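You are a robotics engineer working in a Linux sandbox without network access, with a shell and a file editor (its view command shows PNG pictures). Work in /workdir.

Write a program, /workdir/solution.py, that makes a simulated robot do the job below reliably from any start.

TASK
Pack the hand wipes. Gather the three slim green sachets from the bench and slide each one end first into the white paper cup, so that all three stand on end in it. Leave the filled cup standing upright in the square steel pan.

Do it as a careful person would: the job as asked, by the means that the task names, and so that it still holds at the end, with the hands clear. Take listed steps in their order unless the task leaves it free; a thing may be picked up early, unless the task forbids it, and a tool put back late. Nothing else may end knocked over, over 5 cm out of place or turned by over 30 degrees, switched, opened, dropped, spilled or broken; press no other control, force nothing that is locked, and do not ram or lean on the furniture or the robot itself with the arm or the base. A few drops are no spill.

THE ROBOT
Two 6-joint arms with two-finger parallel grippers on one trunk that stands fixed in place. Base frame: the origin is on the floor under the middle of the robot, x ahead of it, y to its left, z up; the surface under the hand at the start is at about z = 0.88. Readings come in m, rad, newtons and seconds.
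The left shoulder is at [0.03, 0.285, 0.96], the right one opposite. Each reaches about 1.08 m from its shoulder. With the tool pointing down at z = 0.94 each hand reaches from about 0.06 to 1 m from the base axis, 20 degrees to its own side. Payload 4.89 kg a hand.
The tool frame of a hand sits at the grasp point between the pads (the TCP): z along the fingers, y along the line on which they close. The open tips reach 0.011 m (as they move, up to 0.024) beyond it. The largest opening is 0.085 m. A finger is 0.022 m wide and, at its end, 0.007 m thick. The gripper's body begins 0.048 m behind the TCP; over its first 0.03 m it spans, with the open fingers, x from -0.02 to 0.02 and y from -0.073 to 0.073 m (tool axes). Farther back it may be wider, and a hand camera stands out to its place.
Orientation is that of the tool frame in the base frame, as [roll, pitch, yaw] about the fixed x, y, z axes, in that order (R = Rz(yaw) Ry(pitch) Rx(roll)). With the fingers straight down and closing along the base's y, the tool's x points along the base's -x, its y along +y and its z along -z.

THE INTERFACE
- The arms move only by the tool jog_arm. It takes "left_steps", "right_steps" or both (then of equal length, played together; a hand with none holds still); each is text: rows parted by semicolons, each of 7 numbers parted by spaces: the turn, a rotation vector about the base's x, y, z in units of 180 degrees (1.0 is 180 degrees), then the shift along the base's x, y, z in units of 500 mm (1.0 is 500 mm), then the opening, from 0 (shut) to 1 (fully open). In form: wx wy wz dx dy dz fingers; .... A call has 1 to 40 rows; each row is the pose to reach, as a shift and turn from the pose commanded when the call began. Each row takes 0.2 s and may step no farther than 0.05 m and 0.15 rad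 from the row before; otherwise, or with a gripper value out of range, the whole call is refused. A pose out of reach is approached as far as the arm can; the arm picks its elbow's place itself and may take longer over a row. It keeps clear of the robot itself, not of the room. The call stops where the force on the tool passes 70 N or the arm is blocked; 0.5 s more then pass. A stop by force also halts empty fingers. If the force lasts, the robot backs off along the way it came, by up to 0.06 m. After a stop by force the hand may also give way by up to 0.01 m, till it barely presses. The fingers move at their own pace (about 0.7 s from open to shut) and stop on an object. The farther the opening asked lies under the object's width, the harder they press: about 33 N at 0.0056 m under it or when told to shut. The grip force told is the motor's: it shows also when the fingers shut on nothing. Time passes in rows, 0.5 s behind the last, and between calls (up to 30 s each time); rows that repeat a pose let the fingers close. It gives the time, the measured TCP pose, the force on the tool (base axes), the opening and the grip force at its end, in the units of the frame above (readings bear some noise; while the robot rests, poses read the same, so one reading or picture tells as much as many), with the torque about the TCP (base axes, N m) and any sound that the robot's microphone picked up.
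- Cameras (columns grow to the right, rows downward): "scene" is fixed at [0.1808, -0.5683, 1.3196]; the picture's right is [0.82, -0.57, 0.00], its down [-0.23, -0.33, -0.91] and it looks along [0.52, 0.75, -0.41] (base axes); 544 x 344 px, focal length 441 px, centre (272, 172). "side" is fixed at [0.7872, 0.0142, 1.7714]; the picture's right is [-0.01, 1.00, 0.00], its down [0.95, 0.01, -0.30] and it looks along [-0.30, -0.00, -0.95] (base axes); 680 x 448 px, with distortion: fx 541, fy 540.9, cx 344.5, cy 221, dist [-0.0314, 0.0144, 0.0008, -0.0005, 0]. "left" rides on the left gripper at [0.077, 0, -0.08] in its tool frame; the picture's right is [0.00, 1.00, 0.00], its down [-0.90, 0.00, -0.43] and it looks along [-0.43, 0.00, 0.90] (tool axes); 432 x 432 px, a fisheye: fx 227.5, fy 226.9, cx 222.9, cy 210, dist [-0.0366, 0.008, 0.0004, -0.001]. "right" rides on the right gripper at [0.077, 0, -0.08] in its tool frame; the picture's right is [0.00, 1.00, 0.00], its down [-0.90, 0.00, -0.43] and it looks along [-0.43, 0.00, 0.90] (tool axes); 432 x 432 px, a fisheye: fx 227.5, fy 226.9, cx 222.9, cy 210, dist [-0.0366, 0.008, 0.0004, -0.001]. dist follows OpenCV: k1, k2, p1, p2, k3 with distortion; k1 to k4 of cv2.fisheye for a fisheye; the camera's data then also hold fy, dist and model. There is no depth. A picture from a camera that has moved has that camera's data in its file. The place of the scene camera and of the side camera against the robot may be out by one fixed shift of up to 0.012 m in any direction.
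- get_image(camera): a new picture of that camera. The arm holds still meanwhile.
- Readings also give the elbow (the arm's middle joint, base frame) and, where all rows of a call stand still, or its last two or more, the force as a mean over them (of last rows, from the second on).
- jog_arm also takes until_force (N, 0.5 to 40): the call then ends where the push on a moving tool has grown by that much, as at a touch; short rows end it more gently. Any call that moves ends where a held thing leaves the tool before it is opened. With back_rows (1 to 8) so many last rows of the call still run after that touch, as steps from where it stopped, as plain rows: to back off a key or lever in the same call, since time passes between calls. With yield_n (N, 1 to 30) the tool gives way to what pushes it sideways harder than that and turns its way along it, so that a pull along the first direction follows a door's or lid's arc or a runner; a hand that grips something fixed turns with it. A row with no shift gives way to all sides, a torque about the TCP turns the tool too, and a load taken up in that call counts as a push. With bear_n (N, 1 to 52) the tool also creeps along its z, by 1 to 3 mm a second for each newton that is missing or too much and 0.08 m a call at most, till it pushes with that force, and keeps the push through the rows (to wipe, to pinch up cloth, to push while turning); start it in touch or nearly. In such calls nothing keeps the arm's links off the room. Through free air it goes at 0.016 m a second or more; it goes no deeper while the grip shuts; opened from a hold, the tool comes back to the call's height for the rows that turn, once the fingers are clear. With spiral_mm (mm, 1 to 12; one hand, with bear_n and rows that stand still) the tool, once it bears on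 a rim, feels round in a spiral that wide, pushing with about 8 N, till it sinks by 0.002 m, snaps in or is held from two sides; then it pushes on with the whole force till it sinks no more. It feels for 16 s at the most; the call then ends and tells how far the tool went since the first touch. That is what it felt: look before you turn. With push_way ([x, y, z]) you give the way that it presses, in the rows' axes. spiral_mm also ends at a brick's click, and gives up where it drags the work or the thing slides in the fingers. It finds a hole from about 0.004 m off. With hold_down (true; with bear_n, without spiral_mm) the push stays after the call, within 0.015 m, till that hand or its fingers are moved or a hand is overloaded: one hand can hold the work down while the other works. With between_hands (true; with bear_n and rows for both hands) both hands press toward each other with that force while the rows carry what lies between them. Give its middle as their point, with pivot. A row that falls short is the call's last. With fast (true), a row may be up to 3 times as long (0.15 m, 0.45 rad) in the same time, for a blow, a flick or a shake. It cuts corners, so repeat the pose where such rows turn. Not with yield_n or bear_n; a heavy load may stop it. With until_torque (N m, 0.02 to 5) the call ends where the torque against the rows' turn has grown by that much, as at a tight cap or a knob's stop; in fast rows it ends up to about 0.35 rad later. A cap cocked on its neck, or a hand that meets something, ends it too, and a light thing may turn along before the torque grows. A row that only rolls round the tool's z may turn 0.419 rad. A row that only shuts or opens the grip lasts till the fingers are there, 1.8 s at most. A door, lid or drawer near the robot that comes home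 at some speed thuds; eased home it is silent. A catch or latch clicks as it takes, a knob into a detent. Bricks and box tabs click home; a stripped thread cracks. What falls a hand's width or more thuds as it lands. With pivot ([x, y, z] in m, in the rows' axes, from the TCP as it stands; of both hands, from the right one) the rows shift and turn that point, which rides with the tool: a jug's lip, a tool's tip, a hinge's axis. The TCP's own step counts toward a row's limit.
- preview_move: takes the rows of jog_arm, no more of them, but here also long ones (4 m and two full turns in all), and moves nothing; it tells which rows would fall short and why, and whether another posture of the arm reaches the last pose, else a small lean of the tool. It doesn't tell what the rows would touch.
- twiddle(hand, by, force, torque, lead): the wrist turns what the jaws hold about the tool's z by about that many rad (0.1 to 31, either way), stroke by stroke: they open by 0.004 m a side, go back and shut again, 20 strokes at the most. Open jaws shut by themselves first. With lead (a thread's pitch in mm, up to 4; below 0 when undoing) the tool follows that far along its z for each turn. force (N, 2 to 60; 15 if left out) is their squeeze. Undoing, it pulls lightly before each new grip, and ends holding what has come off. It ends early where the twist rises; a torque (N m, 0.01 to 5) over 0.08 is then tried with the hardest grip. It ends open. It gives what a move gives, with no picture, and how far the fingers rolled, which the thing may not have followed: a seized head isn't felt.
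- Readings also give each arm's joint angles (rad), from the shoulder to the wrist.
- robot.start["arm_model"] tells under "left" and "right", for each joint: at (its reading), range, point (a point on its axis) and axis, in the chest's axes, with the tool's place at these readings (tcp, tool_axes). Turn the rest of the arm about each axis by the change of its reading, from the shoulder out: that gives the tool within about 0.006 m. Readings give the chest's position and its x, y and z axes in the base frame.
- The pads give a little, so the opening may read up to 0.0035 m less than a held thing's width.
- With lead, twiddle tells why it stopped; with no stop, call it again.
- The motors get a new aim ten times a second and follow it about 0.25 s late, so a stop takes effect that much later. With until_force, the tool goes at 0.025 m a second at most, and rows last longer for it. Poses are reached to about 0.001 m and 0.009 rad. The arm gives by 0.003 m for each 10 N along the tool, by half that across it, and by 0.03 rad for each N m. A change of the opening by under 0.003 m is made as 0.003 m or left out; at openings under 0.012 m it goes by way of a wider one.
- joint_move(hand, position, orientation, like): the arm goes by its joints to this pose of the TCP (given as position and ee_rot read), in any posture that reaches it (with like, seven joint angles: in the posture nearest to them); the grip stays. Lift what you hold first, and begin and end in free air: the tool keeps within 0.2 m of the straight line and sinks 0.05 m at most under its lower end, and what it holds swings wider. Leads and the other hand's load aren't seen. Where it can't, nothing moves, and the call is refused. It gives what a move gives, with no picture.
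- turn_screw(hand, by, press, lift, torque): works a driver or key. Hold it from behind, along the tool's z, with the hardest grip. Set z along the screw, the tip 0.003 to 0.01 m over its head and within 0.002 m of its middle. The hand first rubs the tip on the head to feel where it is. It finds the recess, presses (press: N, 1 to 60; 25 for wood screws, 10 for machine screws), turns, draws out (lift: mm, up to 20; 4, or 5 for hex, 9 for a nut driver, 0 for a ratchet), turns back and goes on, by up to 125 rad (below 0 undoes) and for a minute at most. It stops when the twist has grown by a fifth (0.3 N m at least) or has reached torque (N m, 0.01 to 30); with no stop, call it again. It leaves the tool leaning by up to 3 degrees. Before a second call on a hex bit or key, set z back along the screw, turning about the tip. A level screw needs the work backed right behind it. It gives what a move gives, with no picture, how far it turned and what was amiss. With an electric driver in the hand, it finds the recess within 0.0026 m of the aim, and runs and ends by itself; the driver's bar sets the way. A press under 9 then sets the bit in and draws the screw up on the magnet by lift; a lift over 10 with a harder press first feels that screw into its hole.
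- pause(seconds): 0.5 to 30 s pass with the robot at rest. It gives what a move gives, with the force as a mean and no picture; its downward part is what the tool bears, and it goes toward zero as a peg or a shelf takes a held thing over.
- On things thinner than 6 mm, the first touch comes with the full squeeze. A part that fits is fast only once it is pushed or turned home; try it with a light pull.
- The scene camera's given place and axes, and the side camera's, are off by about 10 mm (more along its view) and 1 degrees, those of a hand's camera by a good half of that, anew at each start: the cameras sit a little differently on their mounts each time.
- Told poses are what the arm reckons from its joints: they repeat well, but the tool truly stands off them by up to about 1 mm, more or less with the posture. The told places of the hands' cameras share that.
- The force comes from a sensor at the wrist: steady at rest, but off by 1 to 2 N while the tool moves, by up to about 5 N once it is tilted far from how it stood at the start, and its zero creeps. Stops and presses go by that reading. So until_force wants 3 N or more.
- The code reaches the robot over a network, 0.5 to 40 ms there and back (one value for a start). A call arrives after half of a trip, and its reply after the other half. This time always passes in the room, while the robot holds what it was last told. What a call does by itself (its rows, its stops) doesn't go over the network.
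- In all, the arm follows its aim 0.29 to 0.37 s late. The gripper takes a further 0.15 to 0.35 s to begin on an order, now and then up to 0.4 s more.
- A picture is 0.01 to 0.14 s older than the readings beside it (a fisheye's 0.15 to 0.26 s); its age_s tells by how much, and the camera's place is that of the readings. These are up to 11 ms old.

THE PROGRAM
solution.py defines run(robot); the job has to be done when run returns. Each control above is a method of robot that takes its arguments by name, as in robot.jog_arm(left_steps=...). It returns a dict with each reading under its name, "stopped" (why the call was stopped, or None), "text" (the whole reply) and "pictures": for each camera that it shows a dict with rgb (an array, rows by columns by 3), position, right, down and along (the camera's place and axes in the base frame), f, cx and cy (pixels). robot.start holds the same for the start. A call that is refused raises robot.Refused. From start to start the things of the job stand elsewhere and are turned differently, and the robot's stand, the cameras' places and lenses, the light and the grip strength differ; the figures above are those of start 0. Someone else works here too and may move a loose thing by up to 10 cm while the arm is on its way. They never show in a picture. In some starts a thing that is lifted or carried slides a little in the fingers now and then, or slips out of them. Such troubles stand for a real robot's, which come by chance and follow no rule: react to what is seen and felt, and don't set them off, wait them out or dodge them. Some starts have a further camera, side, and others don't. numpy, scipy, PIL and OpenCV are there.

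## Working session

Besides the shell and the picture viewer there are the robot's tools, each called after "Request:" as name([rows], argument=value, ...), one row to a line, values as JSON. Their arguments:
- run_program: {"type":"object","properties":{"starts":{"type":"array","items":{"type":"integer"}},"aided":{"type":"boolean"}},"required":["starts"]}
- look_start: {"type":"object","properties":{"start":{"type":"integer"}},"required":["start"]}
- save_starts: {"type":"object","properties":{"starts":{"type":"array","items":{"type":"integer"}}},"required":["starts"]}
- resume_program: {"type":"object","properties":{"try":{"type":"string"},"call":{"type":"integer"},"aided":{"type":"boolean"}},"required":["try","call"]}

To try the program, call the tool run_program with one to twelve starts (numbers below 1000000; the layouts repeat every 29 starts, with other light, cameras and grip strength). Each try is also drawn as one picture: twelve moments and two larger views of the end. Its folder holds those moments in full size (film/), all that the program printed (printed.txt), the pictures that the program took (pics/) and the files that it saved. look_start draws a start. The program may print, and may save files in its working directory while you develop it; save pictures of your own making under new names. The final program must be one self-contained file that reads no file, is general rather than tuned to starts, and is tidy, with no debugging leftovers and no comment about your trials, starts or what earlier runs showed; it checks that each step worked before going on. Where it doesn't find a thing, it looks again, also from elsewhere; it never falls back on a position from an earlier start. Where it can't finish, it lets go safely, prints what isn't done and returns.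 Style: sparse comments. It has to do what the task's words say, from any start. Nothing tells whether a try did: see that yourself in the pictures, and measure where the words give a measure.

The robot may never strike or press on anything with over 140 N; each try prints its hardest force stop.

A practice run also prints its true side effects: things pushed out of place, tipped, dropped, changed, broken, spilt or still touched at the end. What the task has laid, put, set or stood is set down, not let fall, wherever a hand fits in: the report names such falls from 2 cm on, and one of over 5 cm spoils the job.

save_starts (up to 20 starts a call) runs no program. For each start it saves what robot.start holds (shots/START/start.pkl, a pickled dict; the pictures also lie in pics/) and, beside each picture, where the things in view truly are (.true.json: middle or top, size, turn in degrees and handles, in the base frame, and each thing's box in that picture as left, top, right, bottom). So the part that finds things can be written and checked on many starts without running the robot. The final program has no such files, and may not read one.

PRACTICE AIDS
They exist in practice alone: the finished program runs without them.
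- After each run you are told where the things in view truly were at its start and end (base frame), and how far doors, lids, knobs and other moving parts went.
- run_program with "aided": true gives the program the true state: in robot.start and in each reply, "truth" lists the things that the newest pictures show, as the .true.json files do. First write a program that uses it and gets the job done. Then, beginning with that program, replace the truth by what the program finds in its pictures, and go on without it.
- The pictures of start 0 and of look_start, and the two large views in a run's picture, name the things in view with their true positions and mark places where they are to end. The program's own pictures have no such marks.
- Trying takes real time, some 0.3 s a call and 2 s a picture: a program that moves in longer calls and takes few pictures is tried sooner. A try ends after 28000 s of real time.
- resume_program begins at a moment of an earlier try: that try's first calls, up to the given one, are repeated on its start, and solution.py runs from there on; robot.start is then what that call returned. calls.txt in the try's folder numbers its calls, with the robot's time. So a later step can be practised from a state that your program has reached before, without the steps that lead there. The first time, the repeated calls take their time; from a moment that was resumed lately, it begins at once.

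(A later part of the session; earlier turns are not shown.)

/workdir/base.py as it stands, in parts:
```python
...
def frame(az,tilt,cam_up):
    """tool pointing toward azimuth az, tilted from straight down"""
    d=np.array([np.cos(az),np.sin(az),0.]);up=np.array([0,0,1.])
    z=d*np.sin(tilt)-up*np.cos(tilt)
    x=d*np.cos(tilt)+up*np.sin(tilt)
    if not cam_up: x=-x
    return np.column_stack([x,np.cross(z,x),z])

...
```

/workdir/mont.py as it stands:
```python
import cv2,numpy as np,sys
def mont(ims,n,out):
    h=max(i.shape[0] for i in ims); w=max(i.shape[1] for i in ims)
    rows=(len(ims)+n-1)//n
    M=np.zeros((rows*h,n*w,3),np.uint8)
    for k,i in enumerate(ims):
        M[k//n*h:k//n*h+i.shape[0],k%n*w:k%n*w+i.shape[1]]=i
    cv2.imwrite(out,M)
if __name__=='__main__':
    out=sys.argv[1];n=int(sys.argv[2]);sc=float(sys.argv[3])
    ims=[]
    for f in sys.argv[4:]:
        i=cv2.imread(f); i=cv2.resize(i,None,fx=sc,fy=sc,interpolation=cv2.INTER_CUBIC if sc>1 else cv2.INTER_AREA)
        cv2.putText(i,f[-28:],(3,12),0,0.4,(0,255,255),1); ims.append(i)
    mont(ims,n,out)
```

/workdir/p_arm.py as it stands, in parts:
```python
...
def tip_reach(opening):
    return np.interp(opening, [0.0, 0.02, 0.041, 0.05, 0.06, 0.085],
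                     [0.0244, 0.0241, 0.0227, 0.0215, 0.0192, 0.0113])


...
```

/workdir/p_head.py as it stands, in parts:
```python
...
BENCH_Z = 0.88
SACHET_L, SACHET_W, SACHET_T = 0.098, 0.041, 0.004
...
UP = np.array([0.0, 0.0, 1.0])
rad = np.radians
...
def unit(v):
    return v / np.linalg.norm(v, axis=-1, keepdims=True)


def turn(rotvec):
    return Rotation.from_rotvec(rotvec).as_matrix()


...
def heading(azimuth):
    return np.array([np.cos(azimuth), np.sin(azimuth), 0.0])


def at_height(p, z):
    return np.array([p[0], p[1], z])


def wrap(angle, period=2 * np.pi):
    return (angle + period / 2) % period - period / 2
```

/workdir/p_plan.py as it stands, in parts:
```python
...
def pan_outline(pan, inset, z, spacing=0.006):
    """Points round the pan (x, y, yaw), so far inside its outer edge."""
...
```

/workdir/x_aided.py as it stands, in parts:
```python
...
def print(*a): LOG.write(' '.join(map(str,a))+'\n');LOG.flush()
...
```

View /workdir/v/a.png

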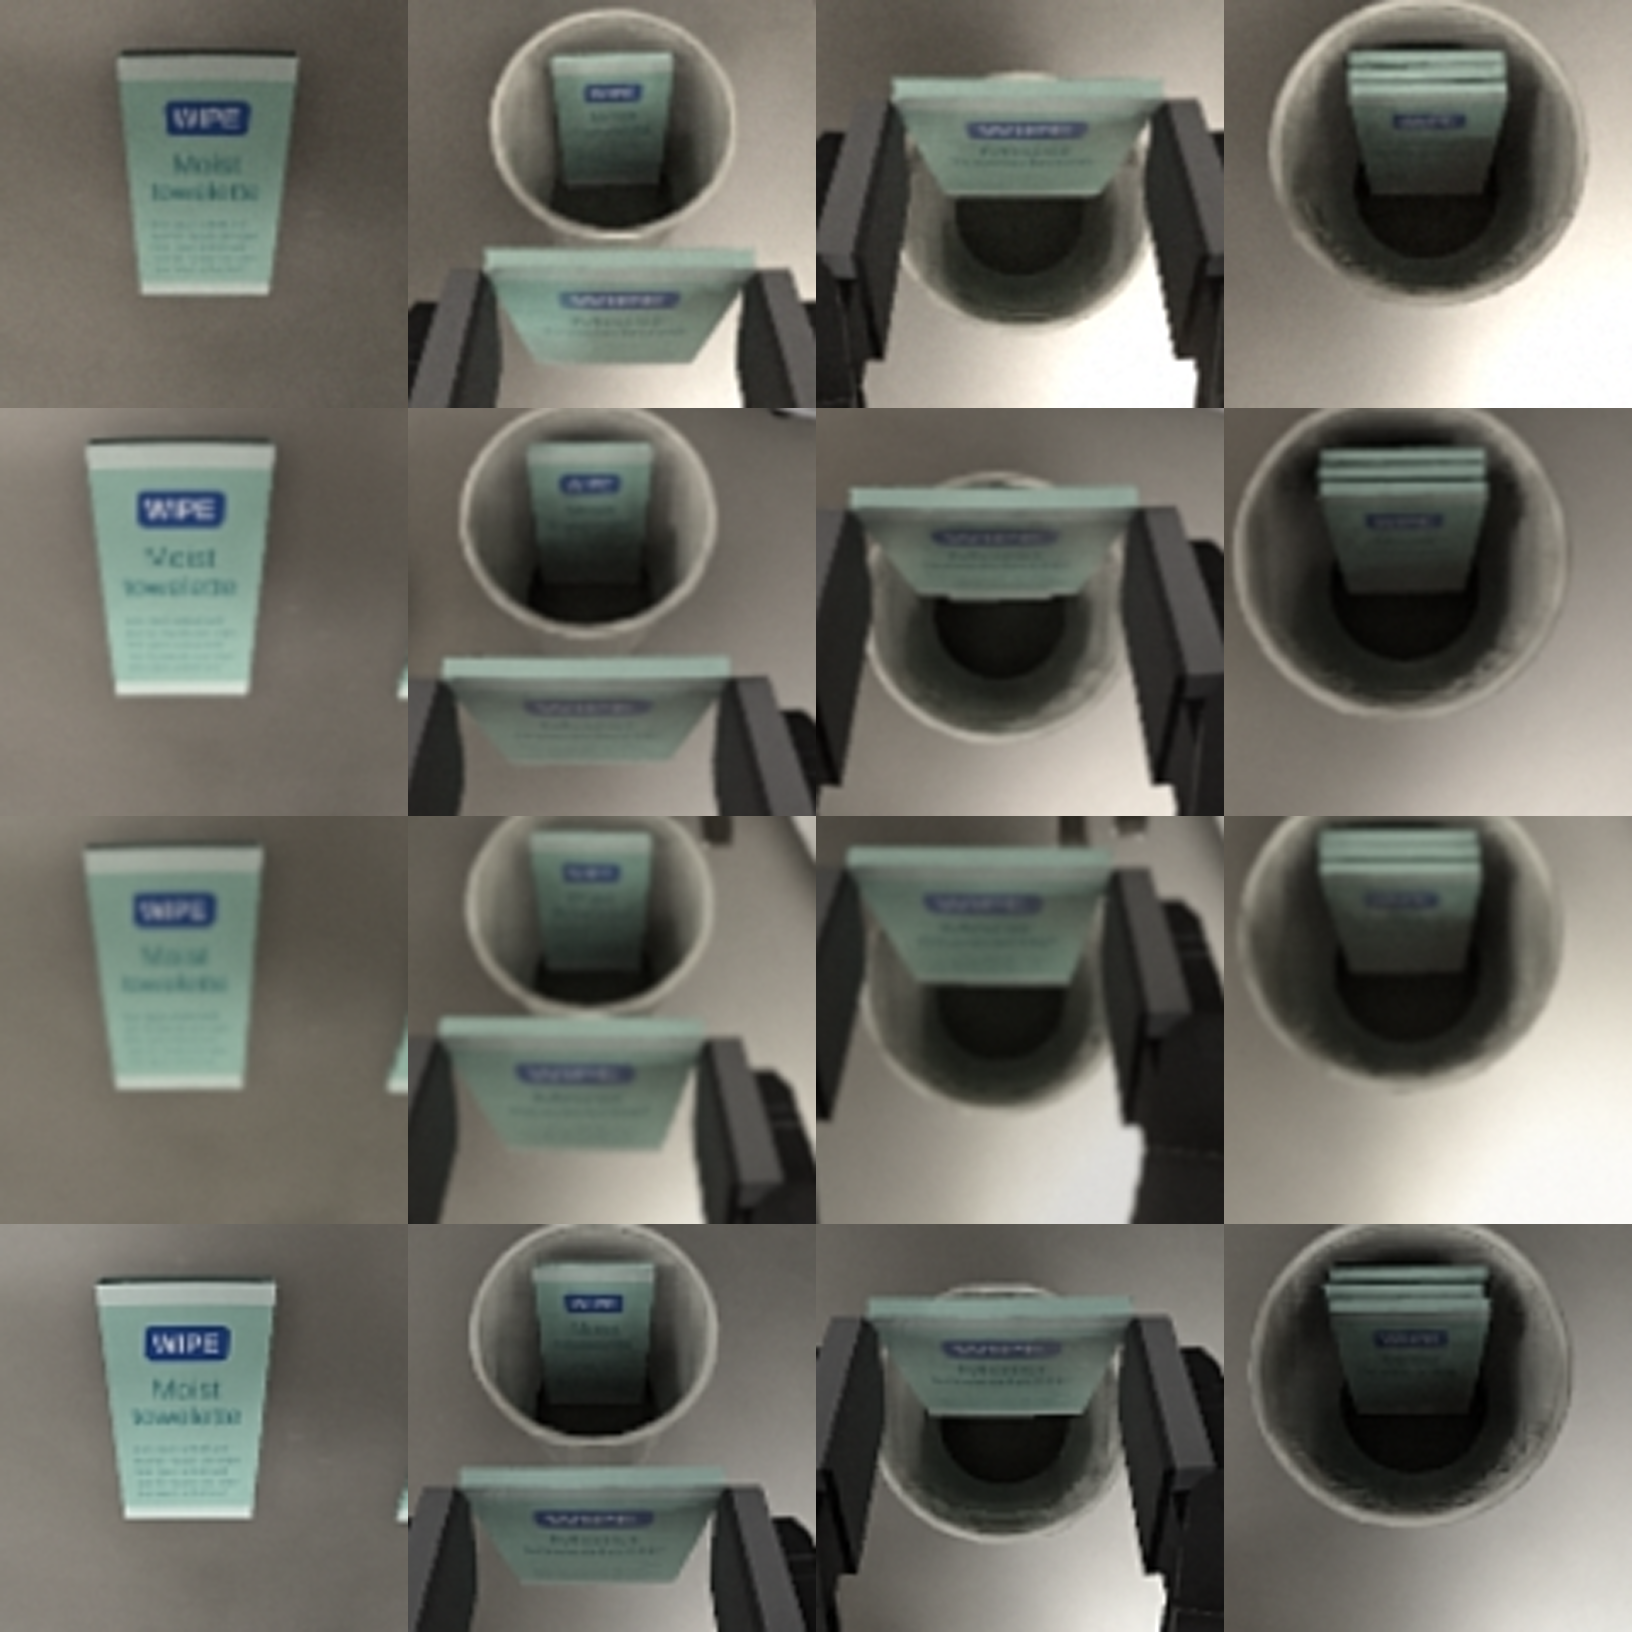

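```bash
cd /workdir; cat > p_see.py <<'E'

# ---------------------------------------------------------------- pictures

class Shot:
    """A hand camera's picture. `mount` holds the camera's shift and turn from its told place."""

    def __init__(self, picture, mount, p, R, opening):
        self.picture, self.mount, self.p, self.R = picture, mount, p, R
        self.axes = np.column_stack([picture[k] for k in ("right", "down", "along")])
        rgb = picture["rgb"].astype(np.float32)
        plain = rgb[(rgb.min(2) > 50) & (rgb.max(2) < 240)]
        if len(plain) > 100:
            grey = np.median(plain / plain.mean(1, keepdims=True), axis=0)
            unclipped = np.clip((255 - rgb.max(2, keepdims=True)) / 25, 0, 1)
            rgb = rgb / (1 + (grey - 1) * unclipped).astype(np.float32)
        red, green, blue = cv2.split(cv2.GaussianBlur(rgb, (0, 0), 0.6))
        self.light = np.log((red + green + blue) / 3 + 20)
        self.tint = (green - red) / (green + 25)
        self.mint = np.minimum(self.tint, 3 * (np.minimum(blue - red, green - blue + 8)) / (green + 25))
        self.face = 3 * green - 2 * red
        self.slope = [np.dstack([cv2.Sobel(c, cv2.CV_32F, 1, 0), cv2.Sobel(c, cv2.CV_32F, 0, 1)]) / 8
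                      for c in (self.light, cv2.GaussianBlur(self.tint, (0, 0), 0.7))]
        self.lens = self.lens_mask()
        self.free = self.lens.copy()
        for corners in hand_boxes(opening):
            self.hide(corners)

    def lens_mask(self):
        rows, cols = self.light.shape
        y, x = np.mgrid[:rows, :cols]
        inside = np.hypot(x - self.picture["cx"], y - self.picture["cy"]) < 0.97 * self.picture["f"]
        return (inside & (x > 2) & (y > 2) & (x < cols - 3) & (y < rows - 3)).astype(np.float32)

    def hide(self, corners):
        """Mask the convex body with these corners in the tool frame."""
        f = np.linspace(0, 1, 5)[:, None, None, None]
        points = (corners[:, None] * f + corners[None] * (1 - f)).reshape(-1, 3)
        hull = cv2.convexHull(np.round(self.project(points @ self.R.T + self.p)).astype(np.int32))
        cv2.fillConvexPoly(self.free, hull, 0)
        cv2.polylines(self.free, [hull], True, 0, 5)

    def place(self, mount=None):
        mount = self.mount if mount is None else mount
        return self.picture["position"] + self.axes @ mount[:3], self.axes @ turn(mount[3:])

    def project(self, points, mount=None):
        origin, axes = self.place(mount)
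        q = (points - origin) @ axes
        off = np.hypot(q[..., 0], q[..., 1]) + 1e-9
        angle = np.minimum(np.arctan2(off, q[..., 2]), 1.5)
        k1, k2, k3, k4 = self.picture["dist"]
        a2 = angle ** 2
        scale = angle * (1 + a2 * (k1 + a2 * (k2 + a2 * (k3 + a2 * k4)))) / off
        return np.stack([self.picture["f"] * scale * q[..., 0] + self.picture["cx"],
                         self.picture["fy"] * scale * q[..., 1] + self.picture["cy"]], axis=-1)

    def normals(self, points, outward):
        """Pixels of points on an edge, and the picture's directions across that edge."""
        pixels = self.project(points)
        along = unit(self.project(points + 1e-4 * outward[..., 1, :]) - pixels + 1e-12)
        across = np.stack([along[..., 1], -along[..., 0]], axis=-1)
        side = np.sum(across * (self.project(points + 1e-4 * outward[..., 0, :]) - pixels), axis=-1)
        return pixels, across * np.where(side < 0, -1, 1)[..., None]


def hand_boxes(opening):
    half, tip = opening / 2, tip_reach(opening)
    spans = [(0.011, half, half + 0.008, tip - 0.038, tip), (0.014, half + 0.004, half + 0.03, tip - 0.068, tip - 0.04),
             (0.009, half + 0.004, half + 0.016, tip - 0.05, tip - 0.016), (0.02, half - 0.004, half + 0.016, -0.06, tip - 0.056),
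             (0.02, half / 2 - 0.002, 0.075, -0.12, -0.055), (0.036, 0.0, 0.04, -0.13, -0.074)]
    return [np.array([(a * x, s * y, z) for a in (1, -1) for y in (y0, y1) for z in (z0, z1)])
            for x, y0, y1, z0, z1 in spans for s in (1, -1)]


def sample(image, pixels):
    flat = np.ascontiguousarray(pixels, np.float32).reshape(-1, 2)
    sheet = np.pad(flat, ((0, -len(flat) % 512), (0, 0))).reshape(-1, 512, 2)
    values = cv2.remap(image, sheet, None, cv2.INTER_LINEAR, borderMode=cv2.BORDER_CONSTANT)
    return values.reshape(-1, *image.shape[2:])[:len(flat)].reshape(pixels.shape[:-1] + image.shape[2:])


def plane_grid(box, step, z):
    x, y = np.meshgrid(np.arange(box[0], box[1], step), np.arange(box[2], box[3], step), indexing="ij")
    return np.dstack([x, y, np.full_like(x, z)])


def box_round(centre, reach):
    return centre[0] - reach, centre[0] + reach, centre[1] - reach, centre[1] + reach


def correlate(image, kernel):
    return cv2.filter2D(image.astype(np.float32), -1, kernel.astype(np.float32), borderType=cv2.BORDER_CONSTANT)


def sachet_axes(azimuth):
    return np.column_stack([heading(azimuth), heading(azimuth + np.pi / 2), UP])


def face_outline():
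    """Points round a sachet's upper face about its middle, each with its outward and lengthwise direction."""
    points, ways = [], []
    for s in (1, -1):
        for u in np.linspace(-0.038, 0.038, 12):
            points.append((u, s * SACHET_W / 2, SACHET_T))
            ways.append([(0, s, 0), (1, 0, 0)])
        for v in np.linspace(-0.016, 0.016, 8):
            points.append((s * SACHET_L / 2, v, SACHET_T))
            ways.append([(s, 0, 0), (0, 1, 0)])
    return np.array(points), np.array(ways, float)


def find_sachets(shots, box):
    """Rough places (x, y, azimuth) of sachets lying flat in a box of the bench, the clearest first."""
    step = 0.003
    grid = plane_grid(box, step, BENCH_Z + SACHET_T)
    total, seen = 0.0, 0.0
    for shot in shots:
        pixels = shot.project(grid)
        free = sample(shot.free, pixels) > 0.99
        total, seen = total + free * np.clip((sample(shot.mint, pixels) - 0.03) / 0.06, 0, 1), seen + free
    green = total / np.maximum(seen, 1)
    cells = plane_grid(box_round((0, 0), 0.0601) + np.array([0.0001, 0, 0.0001, 0]), step, 0)
    azimuths, scores = rad(np.arange(-90, 90, 7.5)), []
    for azimuth in azimuths:
        u, v = np.abs(np.moveaxis((cells @ sachet_axes(azimuth))[..., :2], -1, 0))
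        inside = (u < SACHET_L / 2 - 0.006) & (v < SACHET_W / 2)
        around = (u < SACHET_L / 2 + 0.006) & (v < SACHET_W / 2 + 0.009) & ~inside
        scores.append(correlate(green, inside / inside.sum() - 0.7 * around / around.sum()))
    scores, found = np.array(scores), []
    while scores.max() > 0.3 and len(found) < 6:
        k, i, j = np.unravel_index(scores.argmax(), scores.shape)
        found.append(np.array([*grid[i, j, :2], azimuths[k]]))
        u, v = np.abs(np.moveaxis(((grid - grid[i, j]) @ sachet_axes(azimuths[k]))[..., :2], -1, 0))
        scores[:, (u < 0.07) & (v < 0.034)] = 0
    return found


def fit_sachets(shots, sachets, calibrate=False):
    """Fit lying sachets to their edges, and with `calibrate` the camera's mount too.

    Gives the places and, for each, the share of its outline that was found there.
    """
    points, ways = face_outline()
    count, mount = len(sachets), shots[0].mount

    def outlines(x):
        return np.vstack([points @ sachet_axes(s[2]).T + at_height(s, BENCH_Z) for s in x[:3 * count].reshape(-1, 3)])

    def misses(x):
        world, trial = outlines(x), x[3 * count:] if calibrate else mount
        return np.array([np.sum((shot.project(world, trial) - at) * across, axis=1) * good
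                         for shot, (at, across, good, _) in zip(shots, edges)])

    def residuals(x):
        return np.r_[misses(x).ravel(), (x - start) / leeway]

    x = np.r_[np.ravel(sachets), mount if calibrate else []]
    start = np.r_[x[:3 * count], np.zeros(6 * calibrate)]
    leeway = np.r_[[0.02, 0.02, 0.5] * count, [0.004] * 3 * calibrate, [0.007] * 3 * calibrate]
    for reach in (10, 7, 4, 2.5):
        offsets, edges = np.arange(-reach - 0.5, reach + 0.6, 0.25), []
        turned = np.vstack([ways @ sachet_axes(s[2]).T for s in x[:3 * count].reshape(-1, 3)])
        for shot in shots:
            pixels, across = shot.normals(outlines(x), turned)
            track = pixels[:, None] + across[:, None] * offsets[:, None]
            fall = -ndimage.gaussian_filter1d(sample(shot.face, track), 2.5, axis=1, order=1, mode="nearest") * 4
            best = fall[:, 2:-2].argmax(1) + 2
            visible = sample(shot.free, track).min(1) > 0.99
            good = visible & (fall[np.arange(len(best)), best] > 8)
            edges.append((pixels + across * offsets[best, None], across, good, visible))
        x = least_squares(residuals, x, loss="cauchy", f_scale=reach / 5, x_scale=leeway, max_nfev=25).x
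        if calibrate:
            mount[:] = x[3 * count:]
    hits = (np.abs(misses(x)) < 1.2) & np.array([e[2] for e in edges])
    shown = np.array([e[3] for e in edges]).reshape(len(shots), count, -1).sum((0, 2))
    share = hits.reshape(len(shots), count, -1).sum((0, 2)) / np.maximum(shown, 0.75 * len(points))
    return list(x[:3 * count].reshape(-1, 3)), share
E
cat > data.py <<'E'
import pickle,glob,sys,time
exec(open('p_head.py').read()+open('p_arm.py').read()+open('p_plan.py').read()+open('p_see.py').read())
np.set_printoptions(precision=1,suppress=True,linewidth=200)
from mont import mont
DIRS=sorted(glob.glob('runs/00[56]_*'))
def load(d): return pickle.load(open(d+'/rec.pkl','rb'))
def mk(r,mount,arm=None):
    n=arm or r['arm'];q=r['r']
    return Shot(r['pictures'][n],mount,np.array(q[n+'_position']),Rotation.from_euler('xyz',q[n+'_ee_rot']).as_matrix(),q[n+'_gripper_width'])
def tr(r,name): return [t for t in r['truth'] if t['name']==name]
def lying(r): return [np.array([*t['centre'][:2],rad(t['yaw']+90)]) for t in tr(r,'wipe sachet') if t['centre'][2]<0.886]
def err(s,r):
    L=lying(r);l=min(L,key=lambda l:np.linalg.norm(l[:2]-s[:2]));return np.r_[(s[:2]-l[:2])*1000,np.degrees(wrap(s[2]-l[2],np.pi))]
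AREA=(0.40,1.15,-0.50,0.65)
E
cat > t1.py <<'E'
exec(open('data.py').read())
M={}
for d in DIRS:
    R=load(d);mount=np.zeros(6);t0=time.time()
    V=[mk(r,mount) for r in R[1:7]]
    S=find_sachets(V,AREA);t1=time.time()
    S,sh=fit_sachets(V,S,True);M[d]=mount
    print(d[5:],len(S),sh,'mount',mount[:3]*1000,np.degrees(mount[3:]),'err',np.mean([err(s,R[0]) for s in S],0),'%.1f %.1f'%(t1-t0,time.time()-t1),end=' ')
    for tag in('hover','low'):
        E=[]
        for r in R:
            if r['tag']==tag and r['arm']=='left':
                v=mk(r,mount);c=v.p+[0.04,0,0]
                s=find_sachets([v],box_round(c,0.1))
                if not s: E.append([99,99,99,0]);continue
                s,q=fit_sachets([v],[min(s,key=lambda s:np.linalg.norm(s[:2]-c[:2]))]);E.append([*err(s[0],r),q[0]])
        print(tag,np.mean(E,0),end='')
    print()
pickle.dump(M,open('mounts.pkl','wb'))
ims=[]
for r in [R[2],R[5]]+[r for r in R if r['tag'] in('before','over','cuplow','low')][-4:]:
    v=mk(r,mount);im=r['pictures'][r['arm']]['rgb'][...,::-1].copy();im[v.free<0.5,2]+=60;im[v.mint>0.06]=(0,255,0);ims.append(im)
mont(ims,3,'v/a.png')
E
python3 t1.py
```

```text
005_start0 3 [0.9 0.8 0.7] mount [-0.8 -0.8  0.5] [ 0.  -0.3 -0. ] err [-1.5 -0.1  0.2] 0.5 0.2 hover [-1.7  0.2 -0.2  1. ]low [-1.7  0.2 -0.2  1. ]
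005_start2 3 [0.8 0.6 0.8] mount [-1.9 -3.4  2.1] [-0.3 -0.2  0.1] err [ 2.3 -1.4  0. ] 0.5 0.1 hover [ 3.3 -0.9 -0.1  1. ]low [ 4.6 -0.9  0.   1. ]
006_start1 3 [0.8 0.9 0.7] mount [ 3.5  1.6 -0.6] [ 0.  -0.   0.3] err [-2.1 -1.8  0.1] 0.5 0.2 hover [-2.2 -1.  -0.2  1. ]low [-2.4 -0.9 -0.3  1. ]
006_start10 3 [0.8 0.8 0.6] mount [ 5.6  6.3 -1.1] [-0.4  0.   0. ] err [ 2.8 -1.2  0.1] 0.4 0.2 hover [ 2.9 -1.  -0.   1. ]low [ 4.5 -0.6 -0.1  0.9]
006_start12 3 [0.8 0.6 0.8] mount [-0.9 -1.4  2.3] [-0.3  0.1  0.2] err [-0.7 -0.2  0.2] 0.4 0.2 hover [-0.6  0.  -0.1  1. ]low [ 8.9  0.2 -0.2  0.9]
006_start15 3 [0.8 0.7 0.6] mount [-1.9  0.5  4.6] [ 0.1 -0.5 -0.4] err [0.5 0.9 0.2] 0.4 0.1 hover [-0.3  1.4 -0.1  1. ]low [-0.6  1.3 -0.2  1. ]
006_start17 3 [0.8 0.8 0.8] mount [1.  1.1 1.3] [ 0.5 -0.2 -0.2] err [ 1.3 -2.1  0.2] 0.4 0.2 hover [ 1.8 -1.5 -0.2  1. ]low [ 2.1 -1.3 -0.3  1. ]
006_start19 3 [0.8 1.  0.9] mount [ 3.7 -1.5 10.4] [ 0.1  0.4 -0.4] err [-0.1 -1.9  0.1] 0.4 0.2 hover [-0.4 -1.3 -0.1  1. ]low [-0.6 -1.  -0.2  1. ]
006_start21 3 [0.9 0.6 0.6] mount [ 2.1 -0.2  0.5] [-0.2  0.2  0.2] err [1.7 1.1 0. ] 0.4 0.1 hover [ 2.7  1.  -0.2  1. ]low [ 3.6  1.  -0.1  1. ]
006_start25 3 [0.8 0.5 0.6] mount [-1.3  4.3 -3.3] [0.6 0.2 0.9] err [ 2.4 -0.2  0.2] 0.4 0.1 hover [ 1.4  0.7 -0.1  1. ]low [ 0.8  1.1 -0.1  1. ]
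006_start3 3 [0.9 0.7 0.8] mount [2.  1.3 8.5] [0.1 0.7 0.4] err [ 1.1 -0.2  0. ] 0.4 0.1 hover [ 1.6  0.2 -0.3  1. ]low [ 2.4  0.4 -0.3  1. ]
006_start4 3 [0.9 0.8 0.6] mount [ 2.9  0.6 -9.9] [-0.1  0.3 -0.1] err [ 0.1 -0.4  0.2] 0.4 0.1 hover [ 0.9  0.4 -0.2  1. ]low [ 1.6  0.5 -0.2  1. ]
006_start5 3 [0.8 0.9 0.9] mount [-2.2 -3.9  3.4] [-0.5  0.4  0.4] err [-1.1 -1.2  0.1] 0.4 0.1 hover [-1.3 -0.4 -0.1  1. ]low [17.1 -0.2 -0.1  0.7]
006_start7 3 [0.8 0.8 0.7] mount [-5.1 -1.3  1.6] [ 0.  -0.1  0. ] err [-0.5  1.2  0.1] 0.4 0.1 hover [-0.5  1.1 -0.1  1. ]low [-0.2  1.1 -0.3  1. ]
```

View /workdir/v/a.png

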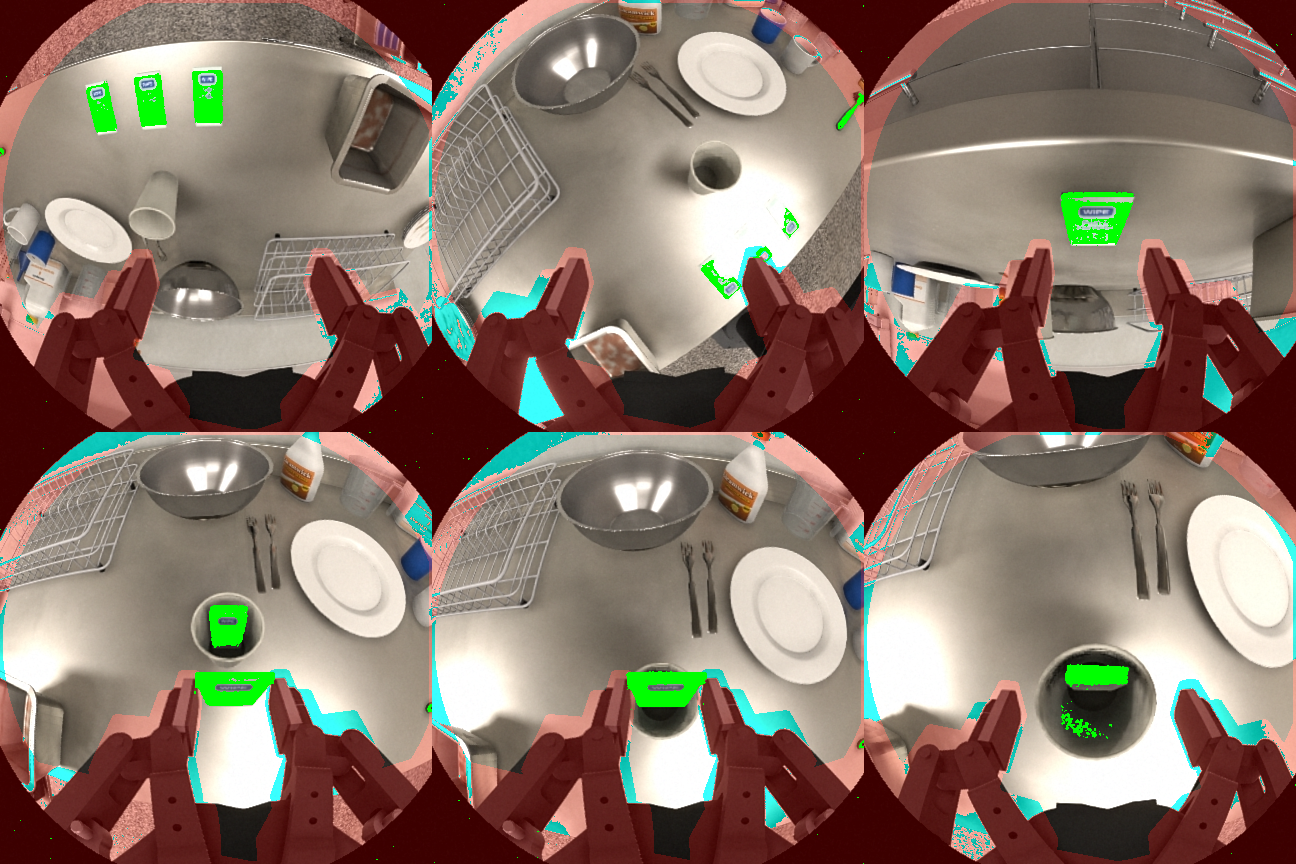

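```bash
cd /workdir; cat > t2.py <<'E'
exec(open('data.py').read())
M=pickle.load(open('mounts.pkl','rb'))
for d in [DIRS[i] for i in (1,3,8,9,2)]:
    R=load(d);mount=M[d].copy()
    print(d,R[1]['pictures']['left']['f'],R[1]['pictures']['left']['cx'])
    for r in R[1:10]:
        v=mk(r,mount)
        out=[]
        for l in sorted(lying(R[0]),key=lambda l:l[1]):
            s,q=fit_sachets([v],[l]);out.append(np.r_[err(s[0],R[0]),q*10])
        print('  ',r['tag'],*out, r['pictures']['left']['age_s'])
E
python3 t2.py
```

```text
runs/005_start2 227.5 222.9
   v1 [ 1.9 -0.8 -0.   4. ] [ 2.1 -1.   0.1  9.7] [ 2.2 -1.6  0.5  9.5] 0.217
   v2 [ 2.6 -1.8  0.3 10. ] [ 3.5 -1.5  0.2  9.8] [ 2.2 -1.  -0.2 10. ] 0.239
   v3 [ 2.2 -1.7  0.5  7.2] [ 2.2 -1.1 -0.1 10. ] [ 2.3 -1.3 -0.1 10. ] 0.227
   v4 [-0.1 -1.8 -2.7  4.2] [ 2.4 -1.  -0.1  9.5] [ 2.3 -1.4 -0.1 10. ] 0.22
   v5 [  2.8 -17.8  28.9   0.8] [0. 0. 0. 0.] [ 0.4 -2.   1.2  5.8] 0.218
   v6 [ 2.3 -1.   0.4 10. ] [ 1.2 -1.8  0.3  9.5] [-1.3 -2.9  1.9  0.8] 0.238
   again [ 2.7 -2.1  0.4 10. ] [ 2.5 -1.8 -0.2 10. ] [ 1.8 -1.7 -0.4 10. ] 0.221
   hover [ 3.4 -0.9 -0.2 10. ] [ 3.3 -0.5 -0.3 10. ] [ 3.4 -0.1 -0.4 10. ] 0.221
   low [ 4.7 -0.9 -0.   9.8] [ 4.5  0.4 -0.2 10. ] [6.1 1.2 0.2 9.3] 0.218
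runs/006_start10 227.5 222.9
   v1 [2.7 0.4 0.5 3.7] [ 2.9 -0.3  0.2  9.3] [ 2.9 -1.4  0.7  9.2] 0.195
   v2 [ 2.9 -1.6  0.2 10. ] [ 3.  -1.6  0.5  9.8] [ 2.8 -0.9 -0.1 10. ] 0.2
   v3 [ 2.8 -1.8  1.3  7.2] [ 2.7 -0.8 -0.  10. ] [ 2.7 -1.   0.1 10. ] 0.205
   v4 [ 0.1 -4.4  1.7  0.8] [ 2.8 -0.8  0.   9.8] [ 2.7 -1.2 -0.1 10. ] 0.207
   v5 [5.9 1.4 1.9 2. ] [0.  0.  0.  0.3] [ 1.1 -1.1 -0.7  5.7] 0.222
   v6 [ 3.1 -1.   0.4 10. ] [ 2.3 -1.5  0.3  9.8] [-0.   0.1  1.9  1.8] 0.204
   again [ 2.1 -3.1  1.1  5.5] [ 2.6 -1.1  0.2  7.5] [ 2.4 -1.1 -0.  10. ] 0.225
   hover [ 2.9 -1.2 -0.  10. ] [ 2.8 -0.7 -0.4 10. ] [ 3.   0.3  0.  10. ] 0.226
   low [ 4.6 -0.6 -0.1  8.2] [ 4.5  0.5 -0.1 10. ] [6.5 2.3 0.1 9.1] 0.217
runs/006_start21 227.5 222.9
   v1 [1.2 1.4 1.3 3.3] [1.  1.4 0.5 9.3] [-1.  -7.9 17.   3.5] 0.204
   v2 [ 1.9  0.8 -0.2 10. ] [2.4 0.6 0.8 9.8] [ 2.2  1.1 -0.1  9.8] 0.187
   v3 [1.3 0.7 0.8 6.5] [ 1.7  1.4 -0.2 10. ] [ 1.8  1.2 -0.2 10. ] 0.203
   v4 [ 0.  -0.9  0.8  1.2] [ 1.7  1.8  0.  10. ] [ 1.5  1.3  0.  10. ] 0.182
   v5 [-0.3 -0.6  0.2  3. ] [-0.4 -0.   0.3  1. ] [-0.8 -2.7  0.6  2. ] 0.199
   v6 [ 2.5  1.3  0.4 10. ] [1.5 0.4 0.4 9.8] [-1.  -0.6  0.1  3.5] 0.192
   again [ 2.2  0.6  0.7 10. ] [0.8 0.8 0.9 6.8] [ 1.3  1.1 -0.  10. ] 0.182
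   hover [ 2.8  1.  -0.1 10. ] [ 2.8  1.1 -0.4 10. ] [ 2.4  1.3 -0.1 10. ] 0.183
   low [ 3.8  1.  -0.1 10. ] [ 3.7  1.5 -0.3 10. ] [ 3.5  1.8 -0.3 10. ] 0.2
runs/006_start25 227.5 222.9
   v1 [ 2.2  0.3 -0.4  4. ] [ 2.1 -0.9  0.2  9.7] [17.  34.1 31.8  3.2] 0.23
   v2 [ 2.3 -0.2  0.3 10. ] [ 2.1 -0.4  0.5  7.8] [ 1.9  0.3 -0.4  9.8] 0.24
   v3 [ 2.7 -0.5  1.   7.2] [ 2.6 -0.1  0.  10. ] [ 2.2 -0.6  0.3 10. ] 0.229
   v4 [-2.6 -1.8  1.1  1.2] [2.4 0.4 0.1 8.8] [ 2.3 -0.2  0.2 10. ] 0.221
   v5 [6.5 1.3 0.5 1.5] [0. 0. 0. 0.] [-1.9 29.9 31.4  1.8] 0.242
   v6 [ 2.9 -0.9  0.6 10. ] [ 1.5 -1.7  0.4  9.8] [ 0.4 -7.2 33.3  3.2] 0.24
   again [ 1.8 -0.4  0.3  8. ] [ 1.  -0.3  1.   6.8] [ 1.2 -0.1 -0.1 10. ] 0.241
   hover [ 2.   1.  -0.1 10. ] [ 1.8  0.4 -0.3 10. ] [ 1.2 -0.   0.  10. ] 0.227
   low [ 1.3  1.1 -0.1 10. ] [ 0.7 -0.1 -0.2 10. ] [-0.4 -2.2  0.4 10. ] 0.233
runs/006_start1 227.5 222.9
   v1 [-2.1 -2.   0.2  3.7] [-1.6 -2.3  0.6  9.3] [-2.3 -2.   1.7  7.5] 0.191
   v2 [-2.3 -1.7  0.1 10. ] [-1.3 -1.9  0.2 10. ] [-2.2 -1.8 -0.2 10. ] 0.2
   v3 [-2.4 -1.9  0.8  8.5] [-2.  -1.4 -0.2 10. ] [-1.8 -2.  -0.  10. ] 0.208
   v4 [-8.  -1.3  0.2  6.8] [-1.7 -1.8 -0.2  9.5] [-1.8 -2.  -0.1 10. ] 0.198
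   v5 [-2.9 -1.8 -2.1  6.2] [-3.9 -2.1  2.1  2.3] [-4.1 -4.4  1.8  5. ] 0.196
   v6 [-2.4 -2.3 -0.1 10. ] [-2.3 -2.3 -0.1 10. ] [ 3.9 -2.  -2.5  3.8] 0.203
   again [-2.  -2.3  0.7  8.8] [-2.8 -2.5  0.5  6.5] [-2.2 -1.4 -0.  10. ] 0.213
   hover [-2.3 -0.9 -0.2 10. ] [-2.2 -1.7 -0.6 10. ] [-2.  -2.2 -0.5 10. ] 0.204
   low [-2.6 -0.8 -0.2 10. ] [-2.7 -2.2 -0.4 10. ] [-3.  -3.8 -0.6 10. ] 0.188
```

```bash
cd /workdir; cat > t3.py <<'E'
exec(open('data.py').read())
M=pickle.load(open('mounts.pkl','rb'))
ims=[]
for d in [DIRS[i] for i in (0,1,3,8)]:
    R=load(d);mount=M[d].copy()
    V=[mk(r,mount) for r in R[1:7]]
    S,_=fit_sachets(V,find_sachets(V,AREA));off=np.mean([err(s,R[0]) for s in S],0)[:2]/1000
    cup=np.array(tr(R[0],'paper cup')[0]['centre'][:2])+off
    t=tr(R[0],'steel food pan')[0];pan=np.array([*(t['centre'][:2]+off),rad(t['yaw'])])
    for tag in ('v2','v5','before','cuplow'):
        v=mk([r for r in R if r['tag']==tag][0],mount)
        g=plane_grid(box_round(cup,0.05),0.1/270,0.988)
        im=sample(v.picture['rgb'],v.project(g))[...,::-1].copy()
        for a in np.arange(0,6.28,0.5): cv2.circle(im,(int(135+101*np.cos(a)),int(135+101*np.sin(a))),1,(0,0,255),-1)
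        ims.append(im)
    for tag in ('v1','v6','final'):
        v=mk([r for r in R if r['tag']==tag][0],mount)
        g=plane_grid(box_round((0,0),0.1),0.2/270,0.98)@turn(UP*pan[2]).T+at_height(pan,0)
        im=sample(v.picture['rgb'],v.project(g))[...,::-1].copy()
        for ins,c in((0,(0,0,255)),(0.009,(0,255,0))):
          for p in pan_outline((0,0,0),ins,0,0.012): cv2.circle(im,(int(135+1350*p[1]),int(135+1350*p[0])),1,c,-1)
        ims.append(im)
mont(ims,7,'v/a.png')
E
python3 t3.py
```

```text
(no output)
```

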